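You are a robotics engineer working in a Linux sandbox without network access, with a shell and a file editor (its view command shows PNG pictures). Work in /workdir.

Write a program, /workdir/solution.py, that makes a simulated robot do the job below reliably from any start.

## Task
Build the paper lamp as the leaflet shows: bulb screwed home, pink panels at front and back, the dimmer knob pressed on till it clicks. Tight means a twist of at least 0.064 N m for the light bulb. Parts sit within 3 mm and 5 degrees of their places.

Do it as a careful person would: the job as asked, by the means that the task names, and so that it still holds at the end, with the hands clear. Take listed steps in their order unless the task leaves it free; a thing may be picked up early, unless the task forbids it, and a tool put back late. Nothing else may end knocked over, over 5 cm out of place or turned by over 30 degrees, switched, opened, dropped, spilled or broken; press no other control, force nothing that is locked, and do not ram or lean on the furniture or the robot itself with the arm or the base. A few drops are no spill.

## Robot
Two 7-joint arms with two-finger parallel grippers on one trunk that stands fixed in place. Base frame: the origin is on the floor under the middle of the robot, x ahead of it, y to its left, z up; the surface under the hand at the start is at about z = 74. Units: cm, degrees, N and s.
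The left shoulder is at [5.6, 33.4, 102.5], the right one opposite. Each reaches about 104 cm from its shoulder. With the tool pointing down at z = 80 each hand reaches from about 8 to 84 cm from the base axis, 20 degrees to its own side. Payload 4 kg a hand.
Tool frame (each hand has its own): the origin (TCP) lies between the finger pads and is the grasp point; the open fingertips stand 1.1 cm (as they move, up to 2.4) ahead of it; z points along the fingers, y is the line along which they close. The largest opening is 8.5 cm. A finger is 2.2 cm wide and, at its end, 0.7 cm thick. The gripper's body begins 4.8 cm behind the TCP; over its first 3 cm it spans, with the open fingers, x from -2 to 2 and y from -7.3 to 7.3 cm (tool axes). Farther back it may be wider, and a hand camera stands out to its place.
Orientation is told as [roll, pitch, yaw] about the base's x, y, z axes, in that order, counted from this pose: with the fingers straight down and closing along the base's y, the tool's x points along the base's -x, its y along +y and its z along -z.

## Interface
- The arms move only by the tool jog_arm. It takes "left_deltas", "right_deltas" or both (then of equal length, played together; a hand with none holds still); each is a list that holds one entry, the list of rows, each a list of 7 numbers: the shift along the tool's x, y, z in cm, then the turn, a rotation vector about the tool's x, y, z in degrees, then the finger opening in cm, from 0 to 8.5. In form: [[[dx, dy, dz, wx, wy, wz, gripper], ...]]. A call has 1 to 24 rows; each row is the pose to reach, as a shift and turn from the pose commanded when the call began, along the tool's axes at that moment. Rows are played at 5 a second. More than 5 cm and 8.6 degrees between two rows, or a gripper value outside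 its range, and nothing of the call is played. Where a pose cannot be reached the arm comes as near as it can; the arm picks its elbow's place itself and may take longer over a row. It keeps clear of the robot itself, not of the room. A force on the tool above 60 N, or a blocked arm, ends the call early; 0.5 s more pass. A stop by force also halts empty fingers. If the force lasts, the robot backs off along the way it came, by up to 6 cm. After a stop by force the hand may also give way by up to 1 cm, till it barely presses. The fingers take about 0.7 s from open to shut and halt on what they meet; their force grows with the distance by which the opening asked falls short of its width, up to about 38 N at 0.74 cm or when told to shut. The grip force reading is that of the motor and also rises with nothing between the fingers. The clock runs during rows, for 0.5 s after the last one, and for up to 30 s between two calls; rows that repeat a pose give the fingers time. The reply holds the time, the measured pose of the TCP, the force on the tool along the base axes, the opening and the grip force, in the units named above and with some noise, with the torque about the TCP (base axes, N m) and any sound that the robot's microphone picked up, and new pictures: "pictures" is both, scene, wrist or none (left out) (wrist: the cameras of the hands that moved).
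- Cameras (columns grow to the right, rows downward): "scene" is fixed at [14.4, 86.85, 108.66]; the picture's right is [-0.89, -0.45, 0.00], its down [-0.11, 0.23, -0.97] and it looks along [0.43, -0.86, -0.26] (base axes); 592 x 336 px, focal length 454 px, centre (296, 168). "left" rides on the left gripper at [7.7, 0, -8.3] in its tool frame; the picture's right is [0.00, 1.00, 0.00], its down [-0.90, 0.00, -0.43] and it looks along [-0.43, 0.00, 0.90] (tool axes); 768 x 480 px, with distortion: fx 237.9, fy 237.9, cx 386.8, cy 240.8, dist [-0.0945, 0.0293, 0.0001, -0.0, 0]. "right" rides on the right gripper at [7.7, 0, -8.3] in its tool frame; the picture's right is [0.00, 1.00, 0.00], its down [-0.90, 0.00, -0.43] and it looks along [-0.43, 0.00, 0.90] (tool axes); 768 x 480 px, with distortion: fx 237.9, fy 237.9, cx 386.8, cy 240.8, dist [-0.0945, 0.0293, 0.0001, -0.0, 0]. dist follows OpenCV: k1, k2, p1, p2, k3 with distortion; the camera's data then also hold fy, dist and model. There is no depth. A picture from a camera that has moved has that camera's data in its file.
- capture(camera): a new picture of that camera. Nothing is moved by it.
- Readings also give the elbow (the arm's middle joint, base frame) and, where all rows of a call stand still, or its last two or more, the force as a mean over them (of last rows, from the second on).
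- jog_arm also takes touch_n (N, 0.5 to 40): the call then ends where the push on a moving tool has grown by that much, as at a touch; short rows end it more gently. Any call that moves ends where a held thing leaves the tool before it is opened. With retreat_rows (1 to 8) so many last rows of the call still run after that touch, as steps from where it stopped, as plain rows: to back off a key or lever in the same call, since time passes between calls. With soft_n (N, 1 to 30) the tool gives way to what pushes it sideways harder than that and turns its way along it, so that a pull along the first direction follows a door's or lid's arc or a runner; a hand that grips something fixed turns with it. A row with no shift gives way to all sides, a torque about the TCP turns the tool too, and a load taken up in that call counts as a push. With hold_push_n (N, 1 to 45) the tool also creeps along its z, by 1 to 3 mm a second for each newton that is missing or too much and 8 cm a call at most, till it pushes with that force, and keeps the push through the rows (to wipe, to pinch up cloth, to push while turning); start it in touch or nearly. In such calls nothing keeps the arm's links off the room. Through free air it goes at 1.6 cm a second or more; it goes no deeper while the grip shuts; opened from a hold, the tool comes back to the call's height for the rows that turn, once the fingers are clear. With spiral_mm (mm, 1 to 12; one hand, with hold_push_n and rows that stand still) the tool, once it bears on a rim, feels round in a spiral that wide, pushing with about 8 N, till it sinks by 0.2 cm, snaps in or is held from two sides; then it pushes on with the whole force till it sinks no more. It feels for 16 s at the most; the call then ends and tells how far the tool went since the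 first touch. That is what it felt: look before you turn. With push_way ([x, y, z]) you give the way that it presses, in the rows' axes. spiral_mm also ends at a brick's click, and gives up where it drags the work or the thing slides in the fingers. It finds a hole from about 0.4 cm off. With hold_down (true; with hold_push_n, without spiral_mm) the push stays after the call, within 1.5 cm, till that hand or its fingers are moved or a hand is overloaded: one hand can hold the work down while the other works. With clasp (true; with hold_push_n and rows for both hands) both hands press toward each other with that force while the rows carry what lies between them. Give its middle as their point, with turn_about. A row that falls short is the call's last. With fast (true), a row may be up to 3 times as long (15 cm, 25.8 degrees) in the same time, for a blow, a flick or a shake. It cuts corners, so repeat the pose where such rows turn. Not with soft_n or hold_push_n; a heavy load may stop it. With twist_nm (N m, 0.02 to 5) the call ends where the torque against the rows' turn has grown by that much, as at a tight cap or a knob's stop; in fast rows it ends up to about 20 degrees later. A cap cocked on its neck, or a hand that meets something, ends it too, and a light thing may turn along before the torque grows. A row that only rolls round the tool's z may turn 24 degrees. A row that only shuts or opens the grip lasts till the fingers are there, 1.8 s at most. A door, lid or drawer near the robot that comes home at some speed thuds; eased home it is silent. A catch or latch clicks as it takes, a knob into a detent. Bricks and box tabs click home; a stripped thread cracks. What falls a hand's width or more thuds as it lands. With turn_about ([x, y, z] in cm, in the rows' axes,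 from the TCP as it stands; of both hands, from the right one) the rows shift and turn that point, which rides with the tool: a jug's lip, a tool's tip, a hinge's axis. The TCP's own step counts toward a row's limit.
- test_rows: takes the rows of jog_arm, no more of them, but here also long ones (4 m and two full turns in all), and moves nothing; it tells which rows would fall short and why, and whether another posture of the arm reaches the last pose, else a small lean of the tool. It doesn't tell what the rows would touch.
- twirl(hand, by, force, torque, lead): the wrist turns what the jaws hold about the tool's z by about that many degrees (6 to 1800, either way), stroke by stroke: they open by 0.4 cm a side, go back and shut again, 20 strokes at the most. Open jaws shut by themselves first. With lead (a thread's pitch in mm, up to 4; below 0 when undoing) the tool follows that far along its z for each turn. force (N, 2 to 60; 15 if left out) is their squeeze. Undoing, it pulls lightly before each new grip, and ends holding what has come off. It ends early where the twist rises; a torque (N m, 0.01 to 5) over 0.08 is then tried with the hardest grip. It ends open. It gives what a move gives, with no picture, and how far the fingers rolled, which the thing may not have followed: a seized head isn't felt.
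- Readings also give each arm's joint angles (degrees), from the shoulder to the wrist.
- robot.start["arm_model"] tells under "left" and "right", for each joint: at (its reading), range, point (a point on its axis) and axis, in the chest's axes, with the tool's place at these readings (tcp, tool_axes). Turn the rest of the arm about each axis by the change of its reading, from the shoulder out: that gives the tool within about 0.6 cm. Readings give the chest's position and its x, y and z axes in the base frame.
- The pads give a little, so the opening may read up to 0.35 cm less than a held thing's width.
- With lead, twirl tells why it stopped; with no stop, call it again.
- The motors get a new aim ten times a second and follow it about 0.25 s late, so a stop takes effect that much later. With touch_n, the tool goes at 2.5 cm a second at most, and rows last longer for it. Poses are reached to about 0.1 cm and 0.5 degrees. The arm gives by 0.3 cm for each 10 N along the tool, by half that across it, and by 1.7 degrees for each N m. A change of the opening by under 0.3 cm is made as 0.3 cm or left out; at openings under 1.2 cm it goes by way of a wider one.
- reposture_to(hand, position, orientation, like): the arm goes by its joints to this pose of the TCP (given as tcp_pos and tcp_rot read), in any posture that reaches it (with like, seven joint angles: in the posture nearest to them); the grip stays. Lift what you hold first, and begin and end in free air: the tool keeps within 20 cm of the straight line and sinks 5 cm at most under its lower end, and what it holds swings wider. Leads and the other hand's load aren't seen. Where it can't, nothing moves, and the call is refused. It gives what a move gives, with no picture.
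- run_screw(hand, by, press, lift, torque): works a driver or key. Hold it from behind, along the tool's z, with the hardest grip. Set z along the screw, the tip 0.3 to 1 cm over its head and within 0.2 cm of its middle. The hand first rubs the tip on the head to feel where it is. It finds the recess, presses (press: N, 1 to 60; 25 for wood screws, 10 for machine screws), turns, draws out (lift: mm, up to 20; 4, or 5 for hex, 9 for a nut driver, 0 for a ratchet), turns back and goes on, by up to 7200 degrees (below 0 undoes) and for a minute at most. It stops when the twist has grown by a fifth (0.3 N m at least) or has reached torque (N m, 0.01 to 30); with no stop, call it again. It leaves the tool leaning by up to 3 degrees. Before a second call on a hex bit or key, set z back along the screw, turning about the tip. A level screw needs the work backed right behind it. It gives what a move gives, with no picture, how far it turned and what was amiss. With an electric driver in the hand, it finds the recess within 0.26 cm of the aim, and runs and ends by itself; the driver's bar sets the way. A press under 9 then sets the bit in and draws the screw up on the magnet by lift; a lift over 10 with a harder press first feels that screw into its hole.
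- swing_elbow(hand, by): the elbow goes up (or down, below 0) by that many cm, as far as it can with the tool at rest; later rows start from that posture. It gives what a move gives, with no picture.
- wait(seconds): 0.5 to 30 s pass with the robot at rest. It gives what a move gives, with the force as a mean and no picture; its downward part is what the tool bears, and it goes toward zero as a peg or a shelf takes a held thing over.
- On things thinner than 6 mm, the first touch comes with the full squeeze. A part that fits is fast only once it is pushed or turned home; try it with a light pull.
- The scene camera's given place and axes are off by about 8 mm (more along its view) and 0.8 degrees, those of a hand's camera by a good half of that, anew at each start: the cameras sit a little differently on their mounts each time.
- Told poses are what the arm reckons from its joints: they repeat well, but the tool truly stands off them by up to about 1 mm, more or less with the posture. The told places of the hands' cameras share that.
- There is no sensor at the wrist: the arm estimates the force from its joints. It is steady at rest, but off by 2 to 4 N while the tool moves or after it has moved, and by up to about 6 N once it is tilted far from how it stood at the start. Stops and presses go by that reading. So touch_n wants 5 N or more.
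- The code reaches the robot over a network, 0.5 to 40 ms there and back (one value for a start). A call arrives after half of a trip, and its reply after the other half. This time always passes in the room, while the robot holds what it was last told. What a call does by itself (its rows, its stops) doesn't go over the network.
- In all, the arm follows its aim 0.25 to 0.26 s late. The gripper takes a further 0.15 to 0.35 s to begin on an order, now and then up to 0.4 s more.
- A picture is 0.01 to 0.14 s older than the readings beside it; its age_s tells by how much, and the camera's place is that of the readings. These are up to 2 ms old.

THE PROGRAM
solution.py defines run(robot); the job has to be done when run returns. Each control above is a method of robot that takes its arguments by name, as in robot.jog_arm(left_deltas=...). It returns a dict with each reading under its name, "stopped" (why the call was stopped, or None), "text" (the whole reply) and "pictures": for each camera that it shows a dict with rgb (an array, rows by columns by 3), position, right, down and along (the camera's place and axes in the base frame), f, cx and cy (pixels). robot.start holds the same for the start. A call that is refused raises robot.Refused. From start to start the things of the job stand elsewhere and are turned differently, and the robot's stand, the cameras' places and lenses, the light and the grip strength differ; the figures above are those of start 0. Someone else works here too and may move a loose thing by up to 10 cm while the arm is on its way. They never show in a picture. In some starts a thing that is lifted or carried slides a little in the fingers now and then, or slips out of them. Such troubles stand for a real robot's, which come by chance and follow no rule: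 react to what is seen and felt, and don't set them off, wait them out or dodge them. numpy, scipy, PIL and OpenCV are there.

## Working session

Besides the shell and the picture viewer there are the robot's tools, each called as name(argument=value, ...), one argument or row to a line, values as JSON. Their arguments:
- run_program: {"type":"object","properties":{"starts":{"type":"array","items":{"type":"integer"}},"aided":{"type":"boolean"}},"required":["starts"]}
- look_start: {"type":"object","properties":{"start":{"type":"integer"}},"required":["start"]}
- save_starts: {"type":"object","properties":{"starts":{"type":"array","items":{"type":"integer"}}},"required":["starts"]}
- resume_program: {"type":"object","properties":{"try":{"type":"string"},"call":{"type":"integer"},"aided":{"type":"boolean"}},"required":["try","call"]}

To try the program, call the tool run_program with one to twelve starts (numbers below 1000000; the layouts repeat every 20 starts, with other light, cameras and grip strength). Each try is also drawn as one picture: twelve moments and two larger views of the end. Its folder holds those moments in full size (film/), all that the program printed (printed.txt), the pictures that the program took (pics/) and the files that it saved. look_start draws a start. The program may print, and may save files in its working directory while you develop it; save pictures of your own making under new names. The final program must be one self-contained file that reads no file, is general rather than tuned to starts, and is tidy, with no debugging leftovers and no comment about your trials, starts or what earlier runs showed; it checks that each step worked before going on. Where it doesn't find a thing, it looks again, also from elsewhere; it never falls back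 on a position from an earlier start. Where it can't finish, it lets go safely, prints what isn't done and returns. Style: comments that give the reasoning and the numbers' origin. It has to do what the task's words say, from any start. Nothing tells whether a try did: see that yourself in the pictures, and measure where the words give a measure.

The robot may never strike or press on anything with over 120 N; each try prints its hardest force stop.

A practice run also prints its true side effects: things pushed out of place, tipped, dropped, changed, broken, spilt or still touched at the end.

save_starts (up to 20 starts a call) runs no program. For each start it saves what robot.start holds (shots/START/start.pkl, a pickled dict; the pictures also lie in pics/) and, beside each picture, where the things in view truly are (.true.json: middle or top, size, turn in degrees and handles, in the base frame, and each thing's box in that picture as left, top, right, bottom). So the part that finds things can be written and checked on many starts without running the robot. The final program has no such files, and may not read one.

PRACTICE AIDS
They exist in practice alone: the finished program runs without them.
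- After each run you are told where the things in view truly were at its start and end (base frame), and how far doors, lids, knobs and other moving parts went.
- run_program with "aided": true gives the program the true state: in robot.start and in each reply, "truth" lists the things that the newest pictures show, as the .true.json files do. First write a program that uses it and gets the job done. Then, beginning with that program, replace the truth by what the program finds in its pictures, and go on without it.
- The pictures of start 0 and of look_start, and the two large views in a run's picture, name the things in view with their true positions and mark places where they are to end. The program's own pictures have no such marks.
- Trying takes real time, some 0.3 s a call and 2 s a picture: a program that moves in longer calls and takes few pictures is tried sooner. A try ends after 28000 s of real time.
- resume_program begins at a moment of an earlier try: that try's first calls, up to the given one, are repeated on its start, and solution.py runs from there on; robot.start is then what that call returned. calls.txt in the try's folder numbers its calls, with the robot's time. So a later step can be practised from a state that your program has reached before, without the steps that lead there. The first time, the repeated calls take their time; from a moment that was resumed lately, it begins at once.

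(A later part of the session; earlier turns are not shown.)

run_program(
  starts=[300,301,302,303,304,305,306,307,308,309,310,311],
)

```text
start 300: the program ran to its end; ended at 948 s after 750 calls; force stops 0; side effects: none; picture: runs/040_start300/film.png
truly, at the start (base frame, cm): grooved post middle [70.1, 30.5, 83.2], turned -92.0 degrees; grooved post middle [69.9, 25.3, 83.2], turned -92.0 degrees; grooved post middle [69.7, 20.1, 83.2], turned -92.0 degrees; grooved post middle [69.5, 14.9, 83.2], turned -92.0 degrees; pink lamp panel middle [64.8, -29.5, 81.5], turned -7.0 degrees; white lamp panel middle [64.2, -34.5, 81.5], turned -7.0 degrees; pink lamp panel middle [63.6, -39.0, 81.5], turned -7.0 degrees; white lamp panel middle [62.9, -44.0, 81.5], turned -7.0 degrees; top frame middle [44.3, 16.4, 74.6], turned 113.0 degrees; lamp lid middle [45.6, 38.5, 75.6], turned -13.0 degrees; light bulb middle [57.0, 11.5, 75.4], turned -174.0 degrees; dimmer knob middle [61.0, -22.2, 74.8], turned -132.0 degrees; lamp plinth middle [55.9, -5.0, 76.2], turned -90.0 degrees; post holder middle [69.7, 20.0, 75.1], turned -92.0 degrees; panel holder middle [63.9, -36.8, 75.3], turned -97.0 degrees
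truly, at the end (base frame, cm): grooved post middle [52.7, 0.2, 83.6], turned -90.0 degrees; grooved post middle [52.7, -10.2, 83.6], turned -1.0 degrees; grooved post middle [63.1, 0.1, 83.6], turned -1.0 degrees; grooved post middle [63.0, -10.3, 83.6], turned 0.0 degrees; pink lamp panel middle [52.7, -5.0, 83.5], turned 89.0 degrees; white lamp panel middle [57.8, -10.2, 83.5], turned 0.0 degrees; top frame middle [57.9, -5.0, 91.2], turned 180.0 degrees; lamp lid middle [57.9, -5.0, 92.7], turned 179.0 degrees; dimmer knob middle [48.7, -5.0, 77.5], turned -177.0 degrees; panel holder middle [63.8, -36.8, 75.3], turned -97.0 degrees; post holder middle [69.7, 20.0, 75.1], turned -92.0 degrees; lamp plinth middle [55.9, -5.1, 76.2], turned -90.0 degrees
The lamp is built.

start 301: the program ran to its end; ended at 998 s after 775 calls; force stops 0; side effects: none; picture: runs/040_start301/film.png
truly, at the start (base frame, cm): grooved post middle [59.3, 33.3, 83.2], turned -80.0 degrees; grooved post middle [60.1, 28.2, 83.2], turned -80.0 degrees; grooved post middle [61.0, 23.0, 83.2], turned -80.0 degrees; grooved post middle [61.9, 17.9, 83.2], turned -80.0 degrees; pink lamp panel middle [60.0, -29.8, 81.5], turned -30.0 degrees; white lamp panel middle [57.5, -34.1, 81.5], turned -30.0 degrees; pink lamp panel middle [55.1, -38.1, 81.5], turned -30.0 degrees; white lamp panel middle [52.6, -42.4, 81.5], turned -30.0 degrees; top frame middle [33.9, 19.9, 74.6], turned -72.0 degrees; lamp lid middle [40.4, 38.8, 75.6], turned 24.0 degrees; light bulb middle [50.1, 9.1, 75.4], turned -134.0 degrees; dimmer knob middle [33.4, -18.1, 74.8], turned 54.0 degrees; lamp plinth middle [45.9, -5.0, 76.2], turned -90.0 degrees; post holder middle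 [61.0, 22.9, 75.1], turned -80.0 degrees; lamp leaflet middle [80.3, -1.2, 87.3], turned -95.0 degrees; panel holder middle [56.3, -36.1, 75.3], turned -120.0 degrees
truly, at the end (base frame, cm): grooved post middle [42.7, 0.2, 83.6], turned -90.0 degrees; grooved post middle [42.8, -10.2, 83.6], turned 0.0 degrees; grooved post middle [53.1, 0.3, 83.6], turned 0.0 degrees; grooved post middle [53.2, -10.1, 83.6], turned 1.0 degrees; pink lamp panel middle [42.7, -5.1, 83.5], turned 91.0 degrees; white lamp panel middle [48.0, -10.2, 83.5], turned 1.0 degrees; white lamp panel middle [47.9, 0.2, 83.5], turned 0.0 degrees; top frame middle [47.9, -4.9, 91.2], turned 0.0 degrees; lamp lid middle [47.9, -4.9, 92.8], turned -180.0 degrees; dimmer knob middle [38.7, -5.0, 77.5], turned -34.0 degrees; panel holder middle [56.2, -36.3, 75.3], turned -120.0 degrees; post holder middle [61.0, 22.9, 75.1], turned -80.0 degrees; lamp plinth middle [45.9, -5.0, 76.2], turned -90.0 degrees
Setback: the pink panel slipped out of the fingers.
The lamp is built.

start 302: the program ran to its end; ended at 867 s after 683 calls; force stops 0; side effects: none; picture: runs/040_start302/film.png
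truly, at the start (base frame, cm): grooved post middle [60.0, 27.7, 83.2], turned -91.0 degrees; grooved post middle [59.9, 22.5, 83.2], turned -91.0 degrees; grooved post middle [59.8, 17.3, 83.2], turned -91.0 degrees; grooved post middle [59.7, 12.1, 83.2], turned -91.0 degrees; pink lamp panel middle [58.9, -21.0, 81.5], turned -1.0 degrees; white lamp panel middle [58.8, -26.0, 81.5], turned -1.0 degrees; pink lamp panel middle [58.7, -30.6, 81.5], turned -1.0 degrees; white lamp panel middle [58.6, -35.6, 81.5], turned -1.0 degrees; top frame middle [35.7, 15.5, 74.6], turned -75.0 degrees; lamp lid middle [42.8, 30.1, 75.6], turned 4.0 degrees; light bulb middle [51.6, 7.5, 75.4], turned -38.0 degrees; dimmer knob middle [33.9, -19.2, 74.8], turned -95.0 degrees; lamp plinth middle [45.9, -5.0, 76.2], turned -90.0 degrees; post holder middle [59.8, 17.2, 75.1], turned -91.0 degrees; panel holder middle [58.7, -28.3, 75.3], turned -91.0 degrees; lamp leaflet middle [77.9, -2.3, 87.3], turned -91.0 degrees
truly, at the end (base frame, cm): grooved post middle [42.8, 0.1, 83.6], turned -91.0 degrees; grooved post middle [42.7, -10.3, 83.6], turned -1.0 degrees; grooved post middle [53.2, 0.0, 83.6], turned -1.0 degrees; grooved post middle [53.1, -10.4, 83.6], turned -1.0 degrees; pink lamp panel middle [42.8, -5.1, 83.5], turned 89.0 degrees; white lamp panel middle [47.9, -10.3, 83.5], turned 0.0 degrees; white lamp panel middle [48.1, 0.1, 83.5], turned -1.0 degrees; top frame middle [48.0, -5.1, 91.2], turned -1.0 degrees; lamp lid middle [48.0, -5.1, 92.8], turned 179.0 degrees; dimmer knob middle [38.8, -5.0, 77.5], turned 176.0 degrees; panel holder middle [58.7, -28.2, 75.3], turned -91.0 degrees; post holder middle [59.8, 17.2, 75.1], turned -91.0 degrees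; lamp plinth middle [46.0, -5.1, 76.2], turned -91.0 degrees
The lamp is built.

start 303: the program ran to its end; ended at 922 s after 708 calls; force stops 0; side effects: none; picture: runs/040_start303/film.png
truly, at the start (base frame, cm): grooved post middle [67.1, 26.2, 83.2], turned -88.0 degrees; grooved post middle [67.2, 21.0, 83.2], turned -88.0 degrees; grooved post middle [67.4, 15.8, 83.2], turned -88.0 degrees; grooved post middle [67.6, 10.6, 83.2], turned -88.0 degrees; pink lamp panel middle [65.1, -31.8, 81.5], turned -24.0 degrees; white lamp panel middle [63.1, -36.3, 81.5], turned -24.0 degrees; pink lamp panel middle [61.2, -40.5, 81.5], turned -24.0 degrees; white lamp panel middle [59.2, -45.1, 81.5], turned -24.0 degrees; top frame middle [40.2, 11.0, 74.6], turned 5.0 degrees; lamp lid middle [54.4, 29.5, 75.6], turned -153.0 degrees; light bulb middle [67.8, 5.0, 77.7], turned -88.0 degrees; dimmer knob middle [38.6, -26.6, 74.8], turned -23.0 degrees; lamp plinth middle [50.9, -10.0, 76.2], turned -90.0 degrees; post holder middle [67.4, 15.7, 75.1], turned -88.0 degrees; panel holder middle [62.1, -38.4, 75.3], turned -114.0 degrees
truly, at the end (base frame, cm): grooved post middle [47.7, -4.8, 83.6], turned -90.0 degrees; grooved post middle [47.7, -15.2, 83.6], turned 0.0 degrees; grooved post middle [58.1, -4.9, 83.6], turned -1.0 degrees; grooved post middle [58.1, -15.3, 83.6], turned -180.0 degrees; pink lamp panel middle [47.7, -10.1, 83.5], turned 90.0 degrees; white lamp panel middle [52.9, -15.2, 83.5], turned 0.0 degrees; white lamp panel middle [52.9, -4.9, 83.5], turned 0.0 degrees; top frame middle [52.9, -10.1, 91.2], turned 0.0 degrees; lamp lid middle [52.9, -10.1, 92.8], turned 90.0 degrees; dimmer knob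 middle [43.7, -10.0, 77.5], turned -109.0 degrees; panel holder middle [62.1, -38.4, 75.3], turned -114.0 degrees; lamp plinth middle [50.9, -10.0, 76.2], turned -90.0 degrees; post holder middle [67.4, 15.7, 75.1], turned -88.0 degrees
The lamp is built.

start 304: the program ran to its end; ended at 1030 s after 800 calls; force stops 0; side effects: none; picture: runs/040_start304/film.png
truly, at the start (base frame, cm): grooved post middle [67.4, 28.9, 83.2], turned -89.0 degrees; grooved post middle [67.5, 23.7, 83.2], turned -89.0 degrees; grooved post middle [67.7, 18.5, 83.2], turned -89.0 degrees; grooved post middle [67.8, 13.3, 83.2], turned -89.0 degrees; pink lamp panel middle [60.9, -20.6, 81.5], turned -6.0 degrees; white lamp panel middle [60.4, -25.6, 81.5], turned -6.0 degrees; pink lamp panel middle [59.9, -30.1, 81.5], turned -6.0 degrees; white lamp panel middle [59.3, -35.1, 81.5], turned -6.0 degrees; top frame middle [41.1, 13.8, 74.6], turned -12.0 degrees; lamp lid middle [45.6, 36.8, 75.6], turned -148.0 degrees; light bulb middle [56.5, 10.1, 75.4], turned -171.0 degrees; dimmer knob middle [47.7, -20.6, 74.8], turned -152.0 degrees; lamp plinth middle [50.9, -5.0, 76.2], turned -90.0 degrees; panel holder middle [60.1, -27.9, 75.3], turned -96.0 degrees; post holder middle [67.7, 18.4, 75.1], turned -89.0 degrees
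truly, at the end (base frame, cm): grooved post middle [47.8, 0.2, 83.6], turned -90.0 degrees; grooved post middle [47.7, -10.2, 83.6], turned -1.0 degrees; grooved post middle [58.2, 0.2, 83.6], turned 0.0 degrees; grooved post middle [58.1, -10.2, 83.6], turned -180.0 degrees; pink lamp panel middle [47.8, -4.9, 83.5], turned 89.0 degrees; white lamp panel middle [52.9, -10.2, 83.5], turned 0.0 degrees; top frame middle [53.0, -5.0, 91.2], turned 90.0 degrees; lamp lid middle [53.0, -5.0, 92.7], turned -91.0 degrees; dimmer knob middle [43.7, -5.0, 77.5], turned 163.0 degrees; panel holder middle [60.1, -27.8, 75.3], turned -96.0 degrees; post holder middle [67.7, 18.4, 75.1], turned -89.0 degrees; lamp plinth middle [50.9, -5.0, 76.2], turned -90.0 degrees
Setback: the lid is not where it was.
The lamp is built.

start 305: the program ran to its end; ended at 906 s after 704 calls; force stops 0; side effects: none; picture: runs/040_start305/film.png
truly, at the start (base frame, cm): grooved post middle [66.8, 27.2, 83.2], turned -94.0 degrees; grooved post middle [66.5, 22.0, 83.2], turned -94.0 degrees; grooved post middle [66.1, 16.8, 83.2], turned -94.0 degrees; grooved post middle [65.8, 11.6, 83.2], turned -94.0 degrees; pink lamp panel middle [53.9, -26.6, 81.5], turned 10.0 degrees; white lamp panel middle [54.7, -31.5, 81.5], turned 10.0 degrees; pink lamp panel middle [55.5, -36.0, 81.5], turned 10.0 degrees; white lamp panel middle [56.4, -41.0, 81.5], turned 10.0 degrees; top frame middle [43.7, 13.7, 74.6], turned -121.0 degrees; lamp lid middle [55.1, 38.9, 75.6], turned -112.0 degrees; light bulb middle [65.4, 6.0, 77.7], turned -94.0 degrees; dimmer knob middle [42.7, -24.1, 74.8], turned 112.0 degrees; lamp plinth middle [50.9, -10.0, 76.2], turned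 -90.0 degrees; post holder middle [66.1, 16.7, 75.1], turned -94.0 degrees; panel holder middle [55.1, -33.8, 75.3], turned -80.0 degrees; lamp leaflet middle [77.6, -22.0, 87.3], turned -82.0 degrees
truly, at the end (base frame, cm): grooved post middle [47.7, -4.8, 83.6], turned -90.0 degrees; grooved post middle [47.7, -15.2, 83.6], turned 0.0 degrees; grooved post middle [58.1, -4.8, 83.6], turned 0.0 degrees; grooved post middle [58.1, -15.2, 83.6], turned -179.0 degrees; pink lamp panel middle [47.7, -10.1, 83.5], turned 90.0 degrees; white lamp panel middle [52.9, -15.2, 83.5], turned 0.0 degrees; top frame middle [52.9, -9.9, 91.2], turned -90.0 degrees; lamp lid middle [52.9, -10.0, 92.7], turned 90.0 degrees; dimmer knob middle [43.7, -10.0, 77.5], turned 24.0 degrees; panel holder middle [55.1, -33.7, 75.3], turned -80.0 degrees; lamp plinth middle [50.9, -10.0, 76.2], turned -90.0 degrees; lamp leaflet middle [77.6, -22.0, 87.3], turned -82.0 degrees; post holder middle [66.1, 16.7, 75.1], turned -94.0 degrees
The lamp is built.

start 306: the program ran to its end; ended at 876 s after 675 calls; force stops 0; side effects: none; picture: runs/040_start306/film.png
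truly, at the start (base frame, cm): grooved post middle [58.2, 21.4, 83.2], turned -84.0 degrees; grooved post middle [58.8, 16.2, 83.2], turned -84.0 degrees; grooved post middle [59.3, 11.1, 83.2], turned -84.0 degrees; grooved post middle [59.9, 5.9, 83.2], turned -84.0 degrees; pink lamp panel middle [54.2, -30.6, 81.5], turned -4.0 degrees; white lamp panel middle [53.9, -35.6, 81.5], turned -4.0 degrees; pink lamp panel middle [53.6, -40.1, 81.5], turned -4.0 degrees; white lamp panel middle [53.3, -45.1, 81.5], turned -4.0 degrees; top frame middle [37.5, 3.0, 74.6], turned -168.0 degrees; lamp lid middle [46.1, 28.0, 75.6], turned 7.0 degrees; light bulb middle [60.2, -8.5, 75.4], turned 64.0 degrees; dimmer knob middle [31.6, -30.1, 74.8], turned 103.0 degrees; lamp plinth middle [45.9, -15.0, 76.2], turned -90.0 degrees; panel holder middle [53.8, -37.9, 75.3], turned -94.0 degrees; lamp leaflet middle [77.1, -14.4, 87.3], turned -89.0 degrees; post holder middle [59.4, 11.0, 75.1], turned -84.0 degrees
truly, at the end (base frame, cm): grooved post middle [42.8, -9.7, 83.6], turned -91.0 degrees; grooved post middle [42.6, -20.1, 83.6], turned 179.0 degrees; grooved post middle [53.2, -9.9, 83.6], turned -1.0 degrees; grooved post middle [53.0, -20.3, 83.6], turned 179.0 degrees; pink lamp panel middle [42.7, -14.9, 83.5], turned 89.0 degrees; white lamp panel middle [47.9, -20.2, 83.5], turned -1.0 degrees; top frame middle [47.9, -15.0, 91.2], turned 89.0 degrees; lamp lid middle [47.9, -15.0, 92.7], turned -91.0 degrees; dimmer knob middle [38.7, -14.9, 77.5], turned 11.0 degrees; panel holder middle [53.7, -37.9, 75.3], turned -93.0 degrees; lamp plinth middle [45.9, -15.0, 76.2], turned -91.0 degrees; post holder middle [59.4, 11.0, 75.1], turned -84.0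 degrees; lamp leaflet middle [77.1, -14.4, 87.3], turned -89.0 degrees; beige kit box middle [81.9, 37.0, 77.5], turned -87.0 degrees
The lamp is built.

start 307: the program ran to its end; ended at 1056 s after 803 calls; force stops 0; side effects: none; picture: runs/040_start307/film.png
truly, at the start (base frame, cm): grooved post middle [60.6, 33.0, 83.2], turned -89.0 degrees; grooved post middle [60.7, 27.8, 83.2], turned -89.0 degrees; grooved post middle [60.7, 22.6, 83.2], turned -89.0 degrees; grooved post middle [60.8, 17.4, 83.2], turned -89.0 degrees; pink lamp panel middle [50.3, -24.1, 81.5], turned 15.0 degrees; white lamp panel middle [51.6, -28.9, 81.5], turned 15.0 degrees; pink lamp panel middle [52.9, -33.3, 81.5], turned 15.0 degrees; white lamp panel middle [54.2, -38.1, 81.5], turned 15.0 degrees; top frame middle [40.5, 20.9, 74.6], turned 168.0 degrees; lamp lid middle [40.5, 40.4, 75.6], turned 10.0 degrees; light bulb middle [51.9, 20.3, 75.4], turned -145.0 degrees; dimmer knob middle [39.9, -19.6, 74.8], turned -92.0 degrees; lamp plinth middle [50.9, 0.0, 76.2], turned -90.0 degrees; post holder middle [60.7, 22.5, 75.1], turned -89.0 degrees; panel holder middle [52.2, -31.1, 75.3], turned -75.0 degrees
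truly, at the end (base frame, cm): grooved post middle [47.8, 5.2, 83.6], turned -90.0 degrees; grooved post middle [47.7, -5.2, 83.6], turned 0.0 degrees; grooved post middle [58.2, 5.2, 83.6], turned 0.0 degrees; grooved post middle [58.1, -5.2, 83.6], turned 0.0 degrees; pink lamp panel middle [47.8, 0.1, 83.5], turned 90.0 degrees; white lamp panel middle [52.9, -5.2, 83.5], turned 0.0 degrees; top frame middle [52.9, 0.0, 91.2], turned -90.0 degrees; lamp lid middle [53.0, 0.1, 92.7], turned 180.0 degrees; dimmer knob middle [43.7, 0.0, 77.5], turned 179.0 degrees; panel holder middle [52.2, -31.1, 75.3], turned -74.0 degrees; post holder middle [60.7, 22.5, 75.1], turned -89.0 degrees
The lamp is built.

start 308: the program ran to its end; ended at 976 s after 733 calls; force stops 0; side effects: none; picture: runs/040_start308/film.png
truly, at the start (base frame, cm): grooved post middle [56.1, 33.4, 83.2], turned -79.0 degrees; grooved post middle [57.1, 28.3, 83.2], turned -79.0 degrees; grooved post middle [58.2, 23.2, 83.2], turned -79.0 degrees; grooved post middle [59.2, 18.1, 83.2], turned -79.0 degrees; pink lamp panel middle [57.5, -22.0, 81.5], turned 7.0 degrees; white lamp panel middle [58.1, -26.9, 81.5], turned 7.0 degrees; pink lamp panel middle [58.7, -31.5, 81.5], turned 7.0 degrees; white lamp panel middle [59.4, -36.4, 81.5], turned 7.0 degrees; top frame middle [31.4, 24.0, 74.6], turned -24.0 degrees; lamp lid middle [32.0, 40.9, 75.6], turned -57.0 degrees; light bulb middle [46.1, 16.3, 75.4], turned -131.0 degrees; dimmer knob middle [38.8, -17.9, 74.8], turned -170.0 degrees; lamp plinth middle [45.9, 0.0, 76.2], turned -90.0 degrees; post holder middle [58.2, 23.1, 75.1], turned -79.0 degrees; panel holder middle [58.4, -29.2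, 75.3], turned -83.0 degrees; lamp leaflet middle [79.3, 8.5, 87.3], turned -86.0 degrees
truly, at the end (base frame, cm): grooved post middle [42.7, 5.2, 83.6], turned -89.0 degrees; grooved post middle [42.7, -5.2, 83.6], turned 0.0 degrees; grooved post middle [53.1, 5.2, 83.6], turned 0.0 degrees; grooved post middle [53.1, -5.2, 83.6], turned 0.0 degrees; white lamp panel middle [47.9, -5.2, 83.5], turned 0.0 degrees; pink lamp panel middle [42.7, -0.1, 83.5], turned 90.0 degrees; top frame middle [47.9, 0.0, 91.2], turned 90.0 degrees; lamp lid middle [47.9, 0.0, 92.8], turned 90.0 degrees; dimmer knob middle [38.7, 0.0, 77.5], turned 103.0 degrees; panel holder middle [58.4, -29.3, 75.3], turned -84.0 degrees; post holder middle [58.2, 23.1, 75.1], turned -79.0 degrees
Setback: the top frame is not where it was.
The lamp is built.

start 309: the program ran to its end; ended at 955 s after 732 calls; force stops 0; side effects: none; picture: runs/040_start309/film.png
truly, at the start (base frame, cm): grooved post middle [62.6, 28.4, 83.2], turned -90.0 degrees; grooved post middle [62.6, 23.2, 83.2], turned -90.0 degrees; grooved post middle [62.5, 18.0, 83.2], turned -90.0 degrees; grooved post middle [62.5, 12.8, 83.2], turned -90.0 degrees; pink lamp panel middle [54.9, -17.6, 81.5], turned 7.0 degrees; white lamp panel middle [55.5, -22.6, 81.5], turned 7.0 degrees; pink lamp panel middle [56.1, -27.1, 81.5], turned 7.0 degrees; white lamp panel middle [56.7, -32.1, 81.5], turned 7.0 degrees; top frame middle [38.1, 17.3, 74.6], turned -108.0 degrees; lamp lid middle [30.2, 33.0, 75.6], turned -164.0 degrees; light bulb middle [51.2, 18.7, 75.4], turned 130.0 degrees; dimmer knob middle [36.9, -15.2, 74.8], turned -145.0 degrees; lamp plinth middle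 [45.9, 0.0, 76.2], turned -90.0 degrees; panel holder middle [55.8, -24.9, 75.3], turned -83.0 degrees; lamp leaflet middle [79.9, -7.0, 87.3], turned -86.0 degrees; post holder middle [62.5, 17.9, 75.1], turned -90.0 degrees
truly, at the end (base frame, cm): grooved post middle [42.8, 5.1, 83.6], turned -90.0 degrees; grooved post middle [42.7, -5.3, 83.6], turned -1.0 degrees; grooved post middle [53.2, 5.0, 83.6], turned -1.0 degrees; grooved post middle [53.1, -5.4, 83.6], turned 0.0 degrees; pink lamp panel middle [42.8, -0.1, 83.5], turned 89.0 degrees; white lamp panel middle [47.9, -5.4, 83.5], turned 0.0 degrees; top frame middle [48.0, -0.1, 91.2], turned -90.0 degrees; lamp lid middle [48.0, -0.2, 92.8], turned 0.0 degrees; dimmer knob middle [38.8, 0.0, 77.5], turned 126.0 degrees; panel holder middle [55.8, -24.9, 75.3], turned -84.0 degrees; post holder middle [62.5, 17.9, 75.1], turned -90.0 degrees
The lamp is built.

start 310: the program ran to its end; ended at 985 s after 766 calls; force stops 0; side effects: none; picture: runs/040_start310/film.png
truly, at the start (base frame, cm): grooved post middle [67.0, 26.4, 83.2], turned -87.0 degrees; grooved post middle [67.2, 21.2, 83.2], turned -87.0 degrees; grooved post middle [67.4, 16.0, 83.2], turned -87.0 degrees; grooved post middle [67.7, 10.8, 83.2], turned -87.0 degrees; pink lamp panel middle [59.5, -23.9, 81.5], turned -10.0 degrees; white lamp panel middle [58.6, -28.8, 81.5], turned -10.0 degrees; pink lamp panel middle [57.8, -33.3, 81.5], turned -10.0 degrees; white lamp panel middle [57.0, -38.2, 81.5], turned -10.0 degrees; top frame middle [37.4, 17.7, 74.6], turned -175.0 degrees; lamp lid middle [43.1, 33.6, 75.6], turned 80.0 degrees; light bulb middle [55.8, 15.9, 75.4], turned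 85.0 degrees; dimmer knob middle [45.1, -12.8, 74.8], turned 49.0 degrees; lamp plinth middle [50.9, 0.0, 76.2], turned -90.0 degrees; post holder middle [67.4, 15.9, 75.1], turned -87.0 degrees; panel holder middle [58.2, -31.1, 75.3], turned -100.0 degrees
truly, at the end (base frame, cm): grooved post middle [47.7, 5.2, 83.6], turned -90.0 degrees; grooved post middle [47.7, -5.2, 83.6], turned 0.0 degrees; grooved post middle [58.1, 5.2, 83.6], turned 0.0 degrees; grooved post middle [58.2, -5.2, 83.6], turned 0.0 degrees; pink lamp panel middle [47.8, -0.1, 83.5], turned 90.0 degrees; white lamp panel middle [53.0, -5.2, 83.5], turned 0.0 degrees; top frame middle [53.0, 0.0, 91.2], turned -90.0 degrees; lamp lid middle [53.0, 0.0, 92.8], turned -90.0 degrees; dimmer knob middle [43.7, 0.0, 77.5], turned 5.0 degrees; panel holder middle [58.2, -30.9, 75.3], turned -100.0 degrees; post holder middle [67.4, 15.9, 75.1], turned -87.0 degrees
Setback: the white panel slipped out of the fingers.
The lamp is built.

start 311: the program ran to its end; ended at 982 s after 759 calls; force stops 0; side effects: none; picture: runs/040_start311/film.png
truly, at the start (base frame, cm): grooved post middle [67.7, 31.3, 83.2], turned -80.0 degrees; grooved post middle [68.6, 26.2, 83.2], turned -80.0 degrees; grooved post middle [69.5, 21.1, 83.2], turned -80.0 degrees; grooved post middle [70.4, 15.9, 83.2], turned -80.0 degrees; pink lamp panel middle [64.9, -23.0, 81.5], turned 7.0 degrees; white lamp panel middle [65.5, -27.9, 81.5], turned 7.0 degrees; pink lamp panel middle [66.1, -32.5, 81.5], turned 7.0 degrees; white lamp panel middle [66.8, -37.4, 81.5], turned 7.0 degrees; top frame middle [49.1, 9.9, 74.6], turned 100.0 degrees; lamp lid middle [44.8,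 24.6, 75.6], turned -6.0 degrees; light bulb middle [69.7, 3.4, 75.4], turned -168.0 degrees; dimmer knob middle [43.7, -21.4, 74.8], turned -168.0 degrees; lamp plinth middle [55.9, -10.0, 76.2], turned -90.0 degrees; panel holder middle [65.8, -30.2, 75.3], turned -83.0 degrees; post holder middle [69.5, 21.0, 75.1], turned -80.0 degrees
truly, at the end (base frame, cm): grooved post middle [52.8, -4.8, 83.6], turned -90.0 degrees; grooved post middle [52.7, -15.2, 83.6], turned -1.0 degrees; grooved post middle [63.2, -4.8, 83.6], turned -1.0 degrees; grooved post middle [63.1, -15.3, 83.6], turned 0.0 degrees; white lamp panel middle [57.9, -15.2, 83.5], turned 0.0 degrees; pink lamp panel middle [52.7, -9.9, 83.5], turned 90.0 degrees; top frame middle [57.9, -10.0, 91.2], turned 90.0 degrees; lamp lid middle [57.9, -10.1, 92.8], turned -90.0 degrees; dimmer knob middle [48.7, -10.0, 77.5], turned 147.0 degrees; panel holder middle [65.8, -30.2, 75.3], turned -83.0 degrees; post holder middle [69.5, 21.0, 75.1], turned -80.0 degrees; lamp plinth middle [55.9, -10.0, 76.2], turned -90.0 degrees
The lamp is built.
```

run_program(
  starts=[312,313,314,315,316,317,318,319,777021,412346,90013,655537],
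)

```text
start 312: the program ran to its end; ended at 1064 s after 829 calls; force stops 0; side effects: none; picture: runs/041_start312/film.png
truly, at the start (base frame, cm): grooved post middle [64.3, 31.9, 83.2], turned -92.0 degrees; grooved post middle [64.1, 26.7, 83.2], turned -92.0 degrees; grooved post middle [63.9, 21.5, 83.2], turned -92.0 degrees; grooved post middle [63.7, 16.3, 83.2], turned -92.0 degrees; pink lamp panel middle [58.4, -25.0, 81.5], turned 16.0 degrees; white lamp panel middle [59.8, -29.8, 81.5], turned 16.0 degrees; pink lamp panel middle [61.0, -34.2, 81.5], turned 16.0 degrees; white lamp panel middle [62.4, -39.0, 81.5], turned 16.0 degrees; top frame middle [44.7, 14.2, 74.6], turned -96.0 degrees; lamp lid middle [44.0, 36.4, 75.6], turned -19.0 degrees; light bulb middle [59.5, 6.1, 75.4], turned -97.0 degrees; dimmer knob middle [32.9, -13.4, 74.8], turned -153.0 degrees; lamp plinth middle [50.9, -5.0, 76.2], turned -90.0 degrees; post holder middle [63.9, 21.4, 75.1], turned -92.0 degrees; panel holder middle [60.4, -32.0, 75.3], turned -74.0 degrees; lamp leaflet middle [82.7, -16.1, 87.3], turned -94.0 degrees
truly, at the end (base frame, cm): grooved post middle [47.7, 0.2, 83.6], turned -90.0 degrees; grooved post middle [47.7, -10.2, 83.6], turned -1.0 degrees; grooved post middle [58.1, 0.1, 83.6], turned 0.0 degrees; grooved post middle [58.1, -10.3, 83.6], turned 0.0 degrees; pink lamp panel middle [47.7, -5.0, 83.5], turned 90.0 degrees; white lamp panel middle [52.9, -10.3, 83.5], turned 0.0 degrees; top frame middle [52.9, -5.0, 91.2], turned 0.0 degrees; lamp lid middle [52.9, -5.0, 92.8], turned 180.0 degrees; dimmer knob middle [43.7, -5.0, 77.5], turned 119.0 degrees; panel holder middle [60.4, -32.0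, 75.3], turned -74.0 degrees; post holder middle [63.9, 21.4, 75.1], turned -92.0 degrees; lamp plinth middle [50.9, -5.0, 76.2], turned -90.0 degrees
Setback: the lid is not where it was.
The lamp is built.

start 313: the program ran to its end; ended at 885 s after 688 calls; force stops 0; side effects: none; picture: runs/041_start313/film.png
truly, at the start (base frame, cm): grooved post middle [63.7, 31.6, 83.2], turned -88.0 degrees; grooved post middle [63.8, 26.4, 83.2], turned -88.0 degrees; grooved post middle [64.0, 21.2, 83.2], turned -88.0 degrees; grooved post middle [64.1, 16.0, 83.2], turned -88.0 degrees; pink lamp panel middle [58.2, -26.6, 81.5], turned 27.0 degrees; white lamp panel middle [60.4, -31.1, 81.5], turned 27.0 degrees; pink lamp panel middle [62.5, -35.1, 81.5], turned 27.0 degrees; white lamp panel middle [64.8, -39.6, 81.5], turned 27.0 degrees; top frame middle [46.4, 21.1, 74.6], turned 116.0 degrees; lamp lid middle [49.5, 38.2, 75.6], turned -174.0 degrees; light bulb middle [51.7, 8.0, 75.4], turned -167.0 degrees; dimmer knob middle [39.5, -18.5, 74.8], turned -153.0 degrees; lamp plinth middle [50.9, -5.0, 76.2], turned -90.0 degrees; panel holder middle [61.5, -33.1, 75.3], turned -63.0 degrees; lamp leaflet middle [84.8, -10.7, 87.3], turned -89.0 degrees; post holder middle [64.0, 21.1, 75.1], turned -88.0 degrees
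truly, at the end (base frame, cm): grooved post middle [47.7, 0.2, 83.6], turned -91.0 degrees; grooved post middle [47.6, -10.2, 83.6], turned -1.0 degrees; grooved post middle [58.1, 0.1, 83.6], turned -1.0 degrees; grooved post middle [58.0, -10.3, 83.6], turned 0.0 degrees; pink lamp panel middle [47.7, -5.0, 83.5], turned 89.0 degrees; white lamp panel middle [52.7, -10.2, 83.5], turned -1.0 degrees; top frame middle [52.9, -5.1, 91.2], turned 179.0 degrees; lamp lid middle [52.9, -5.0, 92.8], turned 179.0 degrees; dimmer knob middle [43.7, -4.9, 77.5], turned 118.0 degrees; panel holder middle [61.4, -33.1, 75.3], turned -63.0 degrees; post holder middle [64.0, 21.1, 75.1], turned -88.0 degrees; lamp plinth middle [50.9, -5.0, 76.2], turned -91.0 degrees
The lamp is built.

start 314: the program ran to its end; ended at 925 s after 711 calls; force stops 0; side effects: none; picture: runs/041_start314/film.png
truly, at the start (base frame, cm): grooved post middle [70.5, 38.3, 83.2], turned -94.0 degrees; grooved post middle [70.1, 33.1, 83.2], turned -94.0 degrees; grooved post middle [69.7, 27.9, 83.2], turned -94.0 degrees; grooved post middle [69.4, 22.7, 83.2], turned -94.0 degrees; pink lamp panel middle [65.7, -24.1, 81.5], turned -16.0 degrees; white lamp panel middle [64.3, -28.9, 81.5], turned -16.0 degrees; pink lamp panel middle [63.1, -33.3, 81.5], turned -16.0 degrees; white lamp panel middle [61.7, -38.1, 81.5], turned -16.0 degrees; top frame middle [43.8, 17.3, 74.6], turned 101.0 degrees; lamp lid middle [55.0, 34.8, 75.6], turned 176.0 degrees; light bulb middle [56.3, 13.2, 75.4], turned -167.0 degrees; dimmer knob middle [44.5, -15.8, 74.8], turned -85.0 degrees; lamp plinth middle [55.9, 0.0, 76.2], turned -90.0 degrees; post holder middle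 [69.7, 27.8, 75.1], turned -94.0 degrees; panel holder middle [63.7, -31.1, 75.3], turned -106.0 degrees
truly, at the end (base frame, cm): grooved post middle [52.7, 5.2, 83.6], turned -90.0 degrees; grooved post middle [52.7, -5.2, 83.6], turned 0.0 degrees; grooved post middle [63.1, 5.2, 83.6], turned 0.0 degrees; grooved post middle [63.2, -5.2, 83.6], turned 0.0 degrees; pink lamp panel middle [52.7, 0.0, 83.5], turned 90.0 degrees; white lamp panel middle [57.9, 5.2, 83.5], turned 0.0 degrees; top frame middle [58.0, 0.0, 91.2], turned -180.0 degrees; lamp lid middle [58.0, -0.1, 92.8], turned -180.0 degrees; dimmer knob middle [48.7, 0.0, 77.5], turned -130.0 degrees; panel holder middle [63.7, -31.1, 75.3], turned -105.0 degrees; post holder middle [69.7, 27.8, 75.1], turned -94.0 degrees
The lamp is built.

start 315: the program ran to its end; ended at 987 s after 760 calls; force stops 0; side effects: none; picture: runs/041_start315/film.png
truly, at the start (base frame, cm): grooved post middle [62.8, 40.3, 83.2], turned -97.0 degrees; grooved post middle [62.2, 35.1, 83.2], turned -97.0 degrees; grooved post middle [61.6, 30.0, 83.2], turned -97.0 degrees; grooved post middle [61.0, 24.8, 83.2], turned -97.0 degrees; pink lamp panel middle [56.0, -16.1, 81.5], turned -4.0 degrees; white lamp panel middle [55.6, -21.1, 81.5], turned -4.0 degrees; pink lamp panel middle [55.3, -25.7, 81.5], turned -4.0 degrees; white lamp panel middle [54.9, -30.6, 81.5], turned -4.0 degrees; top frame middle [38.0, 18.8, 74.6], turned 7.0 degrees; lamp lid middle [31.9, 40.1, 75.6], turned 36.0 degrees; light bulb middle [49.3, 17.2, 75.4], turned 140.0 degrees; dimmer knob middle [34.5, -13.7, 74.8], turned 174.0 degrees; lamp plinth middle [45.9, 0.0, 76.2], turned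 -90.0 degrees; post holder middle [61.6, 29.9, 75.1], turned -97.0 degrees; panel holder middle [55.4, -23.4, 75.3], turned -94.0 degrees; lamp leaflet middle [76.4, -13.4, 87.3], turned -93.0 degrees
truly, at the end (base frame, cm): grooved post middle [42.7, 5.3, 83.6], turned -90.0 degrees; grooved post middle [42.6, -5.2, 83.6], turned 0.0 degrees; grooved post middle [53.1, 5.2, 83.6], turned -1.0 degrees; grooved post middle [53.0, -5.2, 83.6], turned 0.0 degrees; pink lamp panel middle [42.6, 0.0, 83.5], turned 90.0 degrees; white lamp panel middle [47.8, -5.2, 83.5], turned 0.0 degrees; top frame middle [47.9, 0.0, 91.2], turned 90.0 degrees; lamp lid middle [47.8, 0.0, 92.7], turned 180.0 degrees; dimmer knob middle [38.7, 0.1, 77.5], turned -96.0 degrees; panel holder middle [55.4, -23.4, 75.3], turned -95.0 degrees; post holder middle [61.6, 29.9, 75.1], turned -97.0 degrees; lamp leaflet middle [76.4, -13.4, 87.3], turned -93.0 degrees
Setback: the bulb slipped out of the fingers.
The lamp is built.

start 316: the program ran to its end; ended at 944 s after 723 calls; force stops 0; side effects: none; picture: runs/041_start316/film.png
truly, at the start (base frame, cm): grooved post middle [68.0, 24.8, 83.2], turned -94.0 degrees; grooved post middle [67.6, 19.6, 83.2], turned -94.0 degrees; grooved post middle [67.3, 14.4, 83.2], turned -94.0 degrees; grooved post middle [66.9, 9.2, 83.2], turned -94.0 degrees; pink lamp panel middle [60.7, -20.6, 81.5], turned -3.0 degrees; white lamp panel middle [60.4, -25.6, 81.5], turned -3.0 degrees; pink lamp panel middle [60.1, -30.1, 81.5], turned -3.0 degrees; white lamp panel middle [59.8, -35.1, 81.5], turned -3.0 degrees; top frame middle [41.1, 21.6, 74.6], turned -156.0 degrees; lamp lid middle [48.7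, 43.4, 75.6], turned 157.0 degrees; light bulb middle [56.8, 13.9, 75.4], turned -40.0 degrees; dimmer knob middle [33.9, -14.4, 74.8], turned 146.0 degrees; lamp plinth middle [50.9, 0.0, 76.2], turned -90.0 degrees; panel holder middle [60.2, -27.9, 75.3], turned -93.0 degrees; post holder middle [67.3, 14.3, 75.1], turned -94.0 degrees
truly, at the end (base frame, cm): grooved post middle [47.6, 5.1, 83.6], turned -90.0 degrees; grooved post middle [47.7, -5.2, 83.6], turned 0.0 degrees; grooved post middle [58.0, 5.2, 83.6], turned 0.0 degrees; grooved post middle [58.1, -5.2, 83.6], turned -179.0 degrees; white lamp panel middle [52.9, -5.2, 83.5], turned 0.0 degrees; top frame middle [52.8, 0.0, 91.2], turned -90.0 degrees; lamp lid middle [52.8, -0.1, 92.7], turned -180.0 degrees; dimmer knob middle [43.6, -0.1, 77.5], turned -122.0 degrees; panel holder middle [60.2, -27.9, 75.3], turned -92.0 degrees; post holder middle [67.3, 14.3, 75.1], turned -94.0 degrees
The lamp is built.

start 317: the program ran to its end; ended at 951 s after 711 calls; force stops 0; side effects: none; picture: runs/041_start317/film.png
truly, at the start (base frame, cm): grooved post middle [56.6, 30.7, 83.2], turned -85.0 degrees; grooved post middle [57.0, 25.5, 83.2], turned -85.0 degrees; grooved post middle [57.4, 20.3, 83.2], turned -85.0 degrees; grooved post middle [57.8, 15.1, 83.2], turned -85.0 degrees; pink lamp panel middle [60.2, -26.1, 81.5], turned 8.0 degrees; white lamp panel middle [60.9, -31.0, 81.5], turned 8.0 degrees; pink lamp panel middle [61.5, -35.6, 81.5], turned 8.0 degrees; white lamp panel middle [62.2, -40.5, 81.5], turned 8.0 degrees; top frame middle [37.9, 10.2, 74.6], turned -103.0 degrees; lamp lid middle [70.2, 17.5, 75.6], turned 130.0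 degrees; light bulb middle [53.2, 2.1, 75.4], turned -45.0 degrees; dimmer knob middle [35.6, -27.4, 74.8], turned 62.0 degrees; post holder middle [57.4, 20.2, 75.1], turned -85.0 degrees; lamp plinth middle [50.9, -10.0, 76.2], turned -90.0 degrees; panel holder middle [61.2, -33.3, 75.3], turned -82.0 degrees; beige kit box middle [86.9, 42.0, 77.5], turned -87.0 degrees
truly, at the end (base frame, cm): grooved post middle [47.7, -4.8, 83.6], turned -90.0 degrees; grooved post middle [47.7, -15.2, 83.6], turned -180.0 degrees; grooved post middle [58.1, -4.8, 83.6], turned 1.0 degrees; grooved post middle [58.1, -15.2, 83.6], turned -180.0 degrees; pink lamp panel middle [47.6, -10.0, 83.5], turned 90.0 degrees; white lamp panel middle [52.9, -15.2, 83.5], turned 0.0 degrees; top frame middle [52.9, -10.0, 91.2], turned -90.0 degrees; lamp lid middle [52.9, -10.0, 92.7], turned 90.0 degrees; dimmer knob middle [43.7, -10.0, 77.5], turned -27.0 degrees; panel holder middle [61.2, -33.4, 75.3], turned -83.0 degrees; post holder middle [57.4, 20.2, 75.1], turned -85.0 degrees; lamp plinth middle [50.9, -10.0, 76.2], turned -90.0 degrees
The lamp is built.

start 318: the program ran to its end; ended at 939 s after 700 calls; force stops 0; side effects: none; picture: runs/041_start318/film.png
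truly, at the start (base frame, cm): grooved post middle [65.8, 35.2, 83.2], turned -82.0 degrees; grooved post middle [66.6, 30.0, 83.2], turned -82.0 degrees; grooved post middle [67.3, 24.9, 83.2], turned -82.0 degrees; grooved post middle [68.1, 19.7, 83.2], turned -82.0 degrees; pink lamp panel middle [61.6, -19.6, 81.5], turned 15.0 degrees; white lamp panel middle [62.9, -24.4, 81.5], turned 15.0 degrees; pink lamp panel middle [64.1, -28.8, 81.5], turned 15.0 degrees; white lamp panel middle [65.4, -33.7, 81.5], turned 15.0 degrees; top frame middle [46.8, 22.3, 74.6], turned -144.0 degrees; lamp lid middle [41.2, 43.1, 75.6], turned -136.0 degrees; light bulb middle [59.3, 20.7, 75.4], turned 126.0 degrees; dimmer knob middle [42.0, -13.9, 74.8], turned 17.0 degrees; lamp plinth middle [55.9, 0.0, 76.2], turned -90.0 degrees; post holder middle [67.3, 24.8, 75.1], turned -82.0 degrees; panel holder middle [63.5, -26.6, 75.3], turned -75.0 degrees; lamp leaflet middle [85.6, 0.0, 87.3], turned -87.0 degrees
truly, at the end (base frame, cm): grooved post middle [52.7, 5.1, 83.6], turned -89.0 degrees; grooved post middle [52.7, -5.2, 83.6], turned 0.0 degrees; grooved post middle [63.1, 5.2, 83.6], turned -1.0 degrees; grooved post middle [63.1, -5.2, 83.6], turned 0.0 degrees; white lamp panel middle [58.0, -5.2, 83.5], turned 0.0 degrees; pink lamp panel middle [52.7, -0.1, 83.5], turned 91.0 degrees; top frame middle [57.9, -0.1, 91.2], turned -90.0 degrees; lamp lid middle [57.9, 0.0, 92.8], turned 90.0 degrees; dimmer knob middle [48.7, -0.1, 77.5], turned -73.0 degrees; panel holder middle [63.4, -26.7, 75.3], turned -75.0 degrees; post holder middle [67.3, 24.8, 75.1], turned -82.0 degrees
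The lamp is built.

start 319: the program ran to its end; ended at 921 s after 715 calls; force stops 0; side effects: none; picture: runs/041_start319/film.png
truly, at the start (base frame, cm): grooved post middle [47.2, 34.6, 83.2], turned -65.0 degrees; grooved post middle [49.4, 29.9, 83.2], turned -65.0 degrees; grooved post middle [51.6, 25.1, 83.2], turned -65.0 degrees; grooved post middle [53.8, 20.4, 83.2], turned -65.0 degrees; pink lamp panel middle [57.5, -20.4, 81.5], turned -10.0 degrees; white lamp panel middle [56.7, -25.3, 81.5], turned -10.0 degrees; pink lamp panel middle [55.9, -29.8, 81.5], turned -10.0 degrees; white lamp panel middle [55.1, -34.7, 81.5], turned -10.0 degrees; top frame middle [33.0, 13.8, 74.6], turned -159.0 degrees; lamp lid middle [33.4, 36.8, 75.6], turned 29.0 degrees; light bulb middle [61.5, 1.7, 75.4], turned 129.0 degrees; dimmer knob middle [37.8, -22.5, 74.8], turned -147.0 degrees; post holder middle [51.6, 25.1, 75.1], turned -65.0 degrees; lamp plinth middle [45.9, -5.0, 76.2], turned -90.0 degrees; beige kit box middle [81.9, 47.0, 77.5], turned -87.0 degrees; panel holder middle [56.3, -27.6, 75.3], turned -100.0 degrees
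truly, at the end (base frame, cm): grooved post middle [42.8, 0.2, 83.6], turned 0.0 degrees; grooved post middle [42.7, -10.3, 83.6], turned 0.0 degrees; grooved post middle [53.2, 0.1, 83.6], turned 0.0 degrees; grooved post middle [53.1, -10.3, 83.6], turned 0.0 degrees; pink lamp panel middle [42.8, -5.1, 83.5], turned 90.0 degrees; white lamp panel middle [47.9, -10.3, 83.5], turned 0.0 degrees; white lamp panel middle [48.0, 0.2, 83.5], turned 0.0 degrees; top frame middle [48.0, -5.1, 91.2], turned -90.0 degrees; lamp lid middle [48.0, -5.1, 92.7], turned 179.0 degrees; dimmer knob middle [38.7, -5.0, 77.5], turned 124.0 degrees; post holder middle [51.6, 25.1, 75.1], turned -65.0 degrees; panel holder middle [56.3, -27.5, 75.3], turned -100.0 degrees; lamp plinth middle [45.9, -5.1, 76.2], turned -90.0 degrees
The lamp is built.

start 777021: the program ran to its end; ended at 906 s after 711 calls; force stops 0; side effects: none; picture: runs/041_start777021/film.png
truly, at the start (base frame, cm): grooved post middle [59.2, 33.3, 83.2], turned -80.0 degrees; grooved post middle [60.1, 28.2, 83.2], turned -80.0 degrees; grooved post middle [61.0, 23.1, 83.2], turned -80.0 degrees; grooved post middle [61.9, 17.9, 83.2], turned -80.0 degrees; pink lamp panel middle [60.0, -29.8, 81.5], turned -30.0 degrees; white lamp panel middle [57.5, -34.1, 81.5], turned -30.0 degrees; pink lamp panel middle [55.2, -38.0, 81.5], turned -30.0 degrees; white lamp panel middle [52.6, -42.4, 81.5], turned -30.0 degrees; top frame middle [33.9, 19.9, 74.6], turned -72.0 degrees; lamp lid middle [40.4, 38.8, 75.6], turned 24.0 degrees; light bulb middle [50.1, 9.1, 75.4], turned -134.0 degrees; dimmer knob middle [33.5, -18.1, 74.8], turned 54.0 degrees; lamp plinth middle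 [45.9, -5.0, 76.2], turned -90.0 degrees; post holder middle [61.0, 23.0, 75.1], turned -80.0 degrees
truly, at the end (base frame, cm): grooved post middle [42.8, 0.2, 83.6], turned -90.0 degrees; grooved post middle [42.7, -10.2, 83.6], turned -1.0 degrees; grooved post middle [53.2, 0.2, 83.6], turned 0.0 degrees; grooved post middle [53.1, -10.2, 83.6], turned 0.0 degrees; pink lamp panel middle [42.8, -5.0, 83.5], turned 90.0 degrees; white lamp panel middle [48.0, -10.2, 83.5], turned 0.0 degrees; white lamp panel middle [48.0, 0.2, 83.5], turned 0.0 degrees; top frame middle [47.9, -5.0, 91.2], turned 0.0 degrees; lamp lid middle [47.9, -5.0, 92.7], turned 180.0 degrees; dimmer knob middle [38.7, -5.0, 77.5], turned -35.0 degrees; panel holder middle [56.3, -36.0, 75.3], turned -120.0 degrees; post holder middle [61.0, 23.0, 75.1], turned -80.0 degrees; lamp plinth middle [45.9, -5.0, 76.2], turned -90.0 degrees
The lamp is built.

start 412346: the program ran to its end; ended at 921 s after 739 calls; force stops 0; side effects: none; picture: runs/041_start412346/film.png
truly, at the start (base frame, cm): grooved post middle [58.2, 21.4, 83.2], turned -84.0 degrees; grooved post middle [58.8, 16.3, 83.2], turned -84.0 degrees; grooved post middle [59.3, 11.1, 83.2], turned -84.0 degrees; grooved post middle [59.9, 5.9, 83.2], turned -84.0 degrees; pink lamp panel middle [54.2, -30.6, 81.5], turned -4.0 degrees; white lamp panel middle [53.9, -35.6, 81.5], turned -4.0 degrees; pink lamp panel middle [53.6, -40.1, 81.5], turned -4.0 degrees; white lamp panel middle [53.3, -45.1, 81.5], turned -4.0 degrees; top frame middle [37.5, 3.0, 74.6], turned -168.0 degrees; lamp lid middle [46.1, 28.0, 75.6], turned 7.0 degrees; light bulb middle [60.2, -8.5, 75.4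], turned 64.0 degrees; dimmer knob middle [31.6, -30.1, 74.8], turned 103.0 degrees; post holder middle [59.3, 11.0, 75.1], turned -84.0 degrees; lamp plinth middle [45.9, -15.0, 76.2], turned -90.0 degrees; panel holder middle [53.8, -37.8, 75.3], turned -94.0 degrees; beige kit box middle [81.9, 37.0, 77.5], turned -87.0 degrees
truly, at the end (base frame, cm): grooved post middle [42.7, -9.8, 83.6], turned -90.0 degrees; grooved post middle [42.7, -20.2, 83.6], turned 0.0 degrees; grooved post middle [53.1, -9.9, 83.6], turned -1.0 degrees; grooved post middle [53.1, -20.3, 83.6], turned 180.0 degrees; pink lamp panel middle [42.7, -15.0, 83.5], turned 90.0 degrees; white lamp panel middle [47.9, -20.2, 83.5], turned 0.0 degrees; top frame middle [47.9, -15.1, 91.2], turned 180.0 degrees; lamp lid middle [47.9, -15.1, 92.7], turned -90.0 degrees; dimmer knob middle [38.7, -15.0, 77.5], turned 13.0 degrees; panel holder middle [53.7, -38.0, 75.3], turned -94.0 degrees; lamp plinth middle [45.9, -15.0, 76.2], turned -90.0 degrees; post holder middle [59.3, 11.0, 75.1], turned -84.0 degrees; lamp leaflet middle [77.1, -14.3, 87.3], turned -89.0 degrees; beige kit box middle [81.9, 37.0, 77.5], turned -87.0 degrees
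The lamp is built.

start 90013: the program ran to its end; ended at 913 s after 723 calls; force stops 0; side effects: none; picture: runs/041_start90013/film.png
truly, at the start (base frame, cm): grooved post middle [63.7, 31.6, 83.2], turned -88.0 degrees; grooved post middle [63.8, 26.4, 83.2], turned -88.0 degrees; grooved post middle [64.0, 21.2, 83.2], turned -88.0 degrees; grooved post middle [64.1, 16.0, 83.2], turned -88.0 degrees; pink lamp panel middle [58.2, -26.6, 81.5], turned 27.0 degrees; white lamp panel middle [60.4, -31.1, 81.5], turned 27.0 degrees; pink lamp panel middle [62.5, -35.1, 81.5], turned 27.0 degrees; white lamp panel middle [64.8, -39.6, 81.5], turned 27.0 degrees; top frame middle [46.4, 21.1, 74.6], turned 116.0 degrees; lamp lid middle [49.5, 38.2, 75.6], turned -174.0 degrees; light bulb middle [51.7, 8.0, 75.4], turned -167.0 degrees; dimmer knob middle [39.5, -18.5, 74.8], turned -153.0 degrees; post holder middle [64.0, 21.1, 75.1], turned -88.0 degrees; lamp plinth middle [50.9, -5.0, 76.2], turned -90.0 degrees; panel holder middle [61.5, -33.1, 75.3], turned -63.0 degrees
truly, at the end (base frame, cm): grooved post middle [47.7, 0.1, 83.6], turned -90.0 degrees; grooved post middle [47.6, -10.3, 83.6], turned -1.0 degrees; grooved post middle [58.1, 0.0, 83.6], turned -1.0 degrees; grooved post middle [58.0, -10.4, 83.6], turned 0.0 degrees; pink lamp panel middle [47.7, -5.1, 83.5], turned 89.0 degrees; white lamp panel middle [52.8, -10.3, 83.5], turned 0.0 degrees; top frame middle [52.9, -5.1, 91.2], turned 180.0 degrees; lamp lid middle [52.9, -5.2, 92.7], turned 180.0 degrees; dimmer knob middle [43.7, -5.0, 77.5], turned 123.0 degrees; panel holder middle [61.5, -33.1, 75.3], turned -63.0 degrees; post holder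 middle [64.0, 21.1, 75.1], turned -88.0 degrees; lamp plinth middle [50.9, -5.1, 76.2], turned -91.0 degrees
Setback: the knob is not where it was.
The lamp is built.

start 655537: the program ran to its end; ended at 929 s after 691 calls; force stops 0; side effects: none; picture: runs/041_start655537/film.png
truly, at the start (base frame, cm): grooved post middle [56.6, 30.7, 83.2], turned -85.0 degrees; grooved post middle [57.0, 25.5, 83.2], turned -85.0 degrees; grooved post middle [57.4, 20.3, 83.2], turned -85.0 degrees; grooved post middle [57.8, 15.1, 83.2], turned -85.0 degrees; pink lamp panel middle [60.2, -26.1, 81.5], turned 8.0 degrees; white lamp panel middle [60.9, -31.0, 81.5], turned 8.0 degrees; pink lamp panel middle [61.5, -35.6, 81.5], turned 8.0 degrees; white lamp panel middle [62.2, -40.5, 81.5], turned 8.0 degrees; top frame middle [37.9, 10.2, 74.6], turned -103.0 degrees; lamp lid middle [70.2, 17.5, 75.6], turned 130.0 degrees; light bulb middle [53.2, 2.1, 75.4], turned -45.0 degrees; dimmer knob middle [35.6, -27.4, 74.8], turned 62.0 degrees; lamp plinth middle [50.9, -10.0, 76.2], turned -90.0 degrees; panel holder middle [61.2, -33.3, 75.3], turned -82.0 degrees; post holder middle [57.4, 20.2, 75.1], turned -85.0 degrees; lamp leaflet middle [83.8, -18.3, 87.3], turned -94.0 degrees
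truly, at the end (base frame, cm): grooved post middle [47.9, -4.6, 83.6], turned -91.0 degrees; grooved post middle [47.7, -15.0, 83.6], turned 179.0 degrees; grooved post middle [58.3, -4.8, 83.6], turned -1.0 degrees; grooved post middle [58.1, -15.2, 83.6], turned 180.0 degrees; pink lamp panel middle [47.8, -9.9, 83.5], turned 89.0 degrees; white lamp panel middle [52.9, -15.1, 83.5], turned 0.0 degrees; top frame middle [53.0, -9.9, 91.2], turned -91.0 degrees; lamp lid middle [53.0, -9.9, 92.7], turned 89.0 degrees; dimmer knob middle [43.8, -9.8, 77.5], turned -29.0 degrees; panel holder middle [61.1, -33.1, 75.3], turned -82.0 degrees; post holder middle [57.4, 20.2, 75.1], turned -85.0 degrees; lamp plinth middle [51.0, -9.9, 76.2], turned -91.0 degrees
The lamp is built.
```

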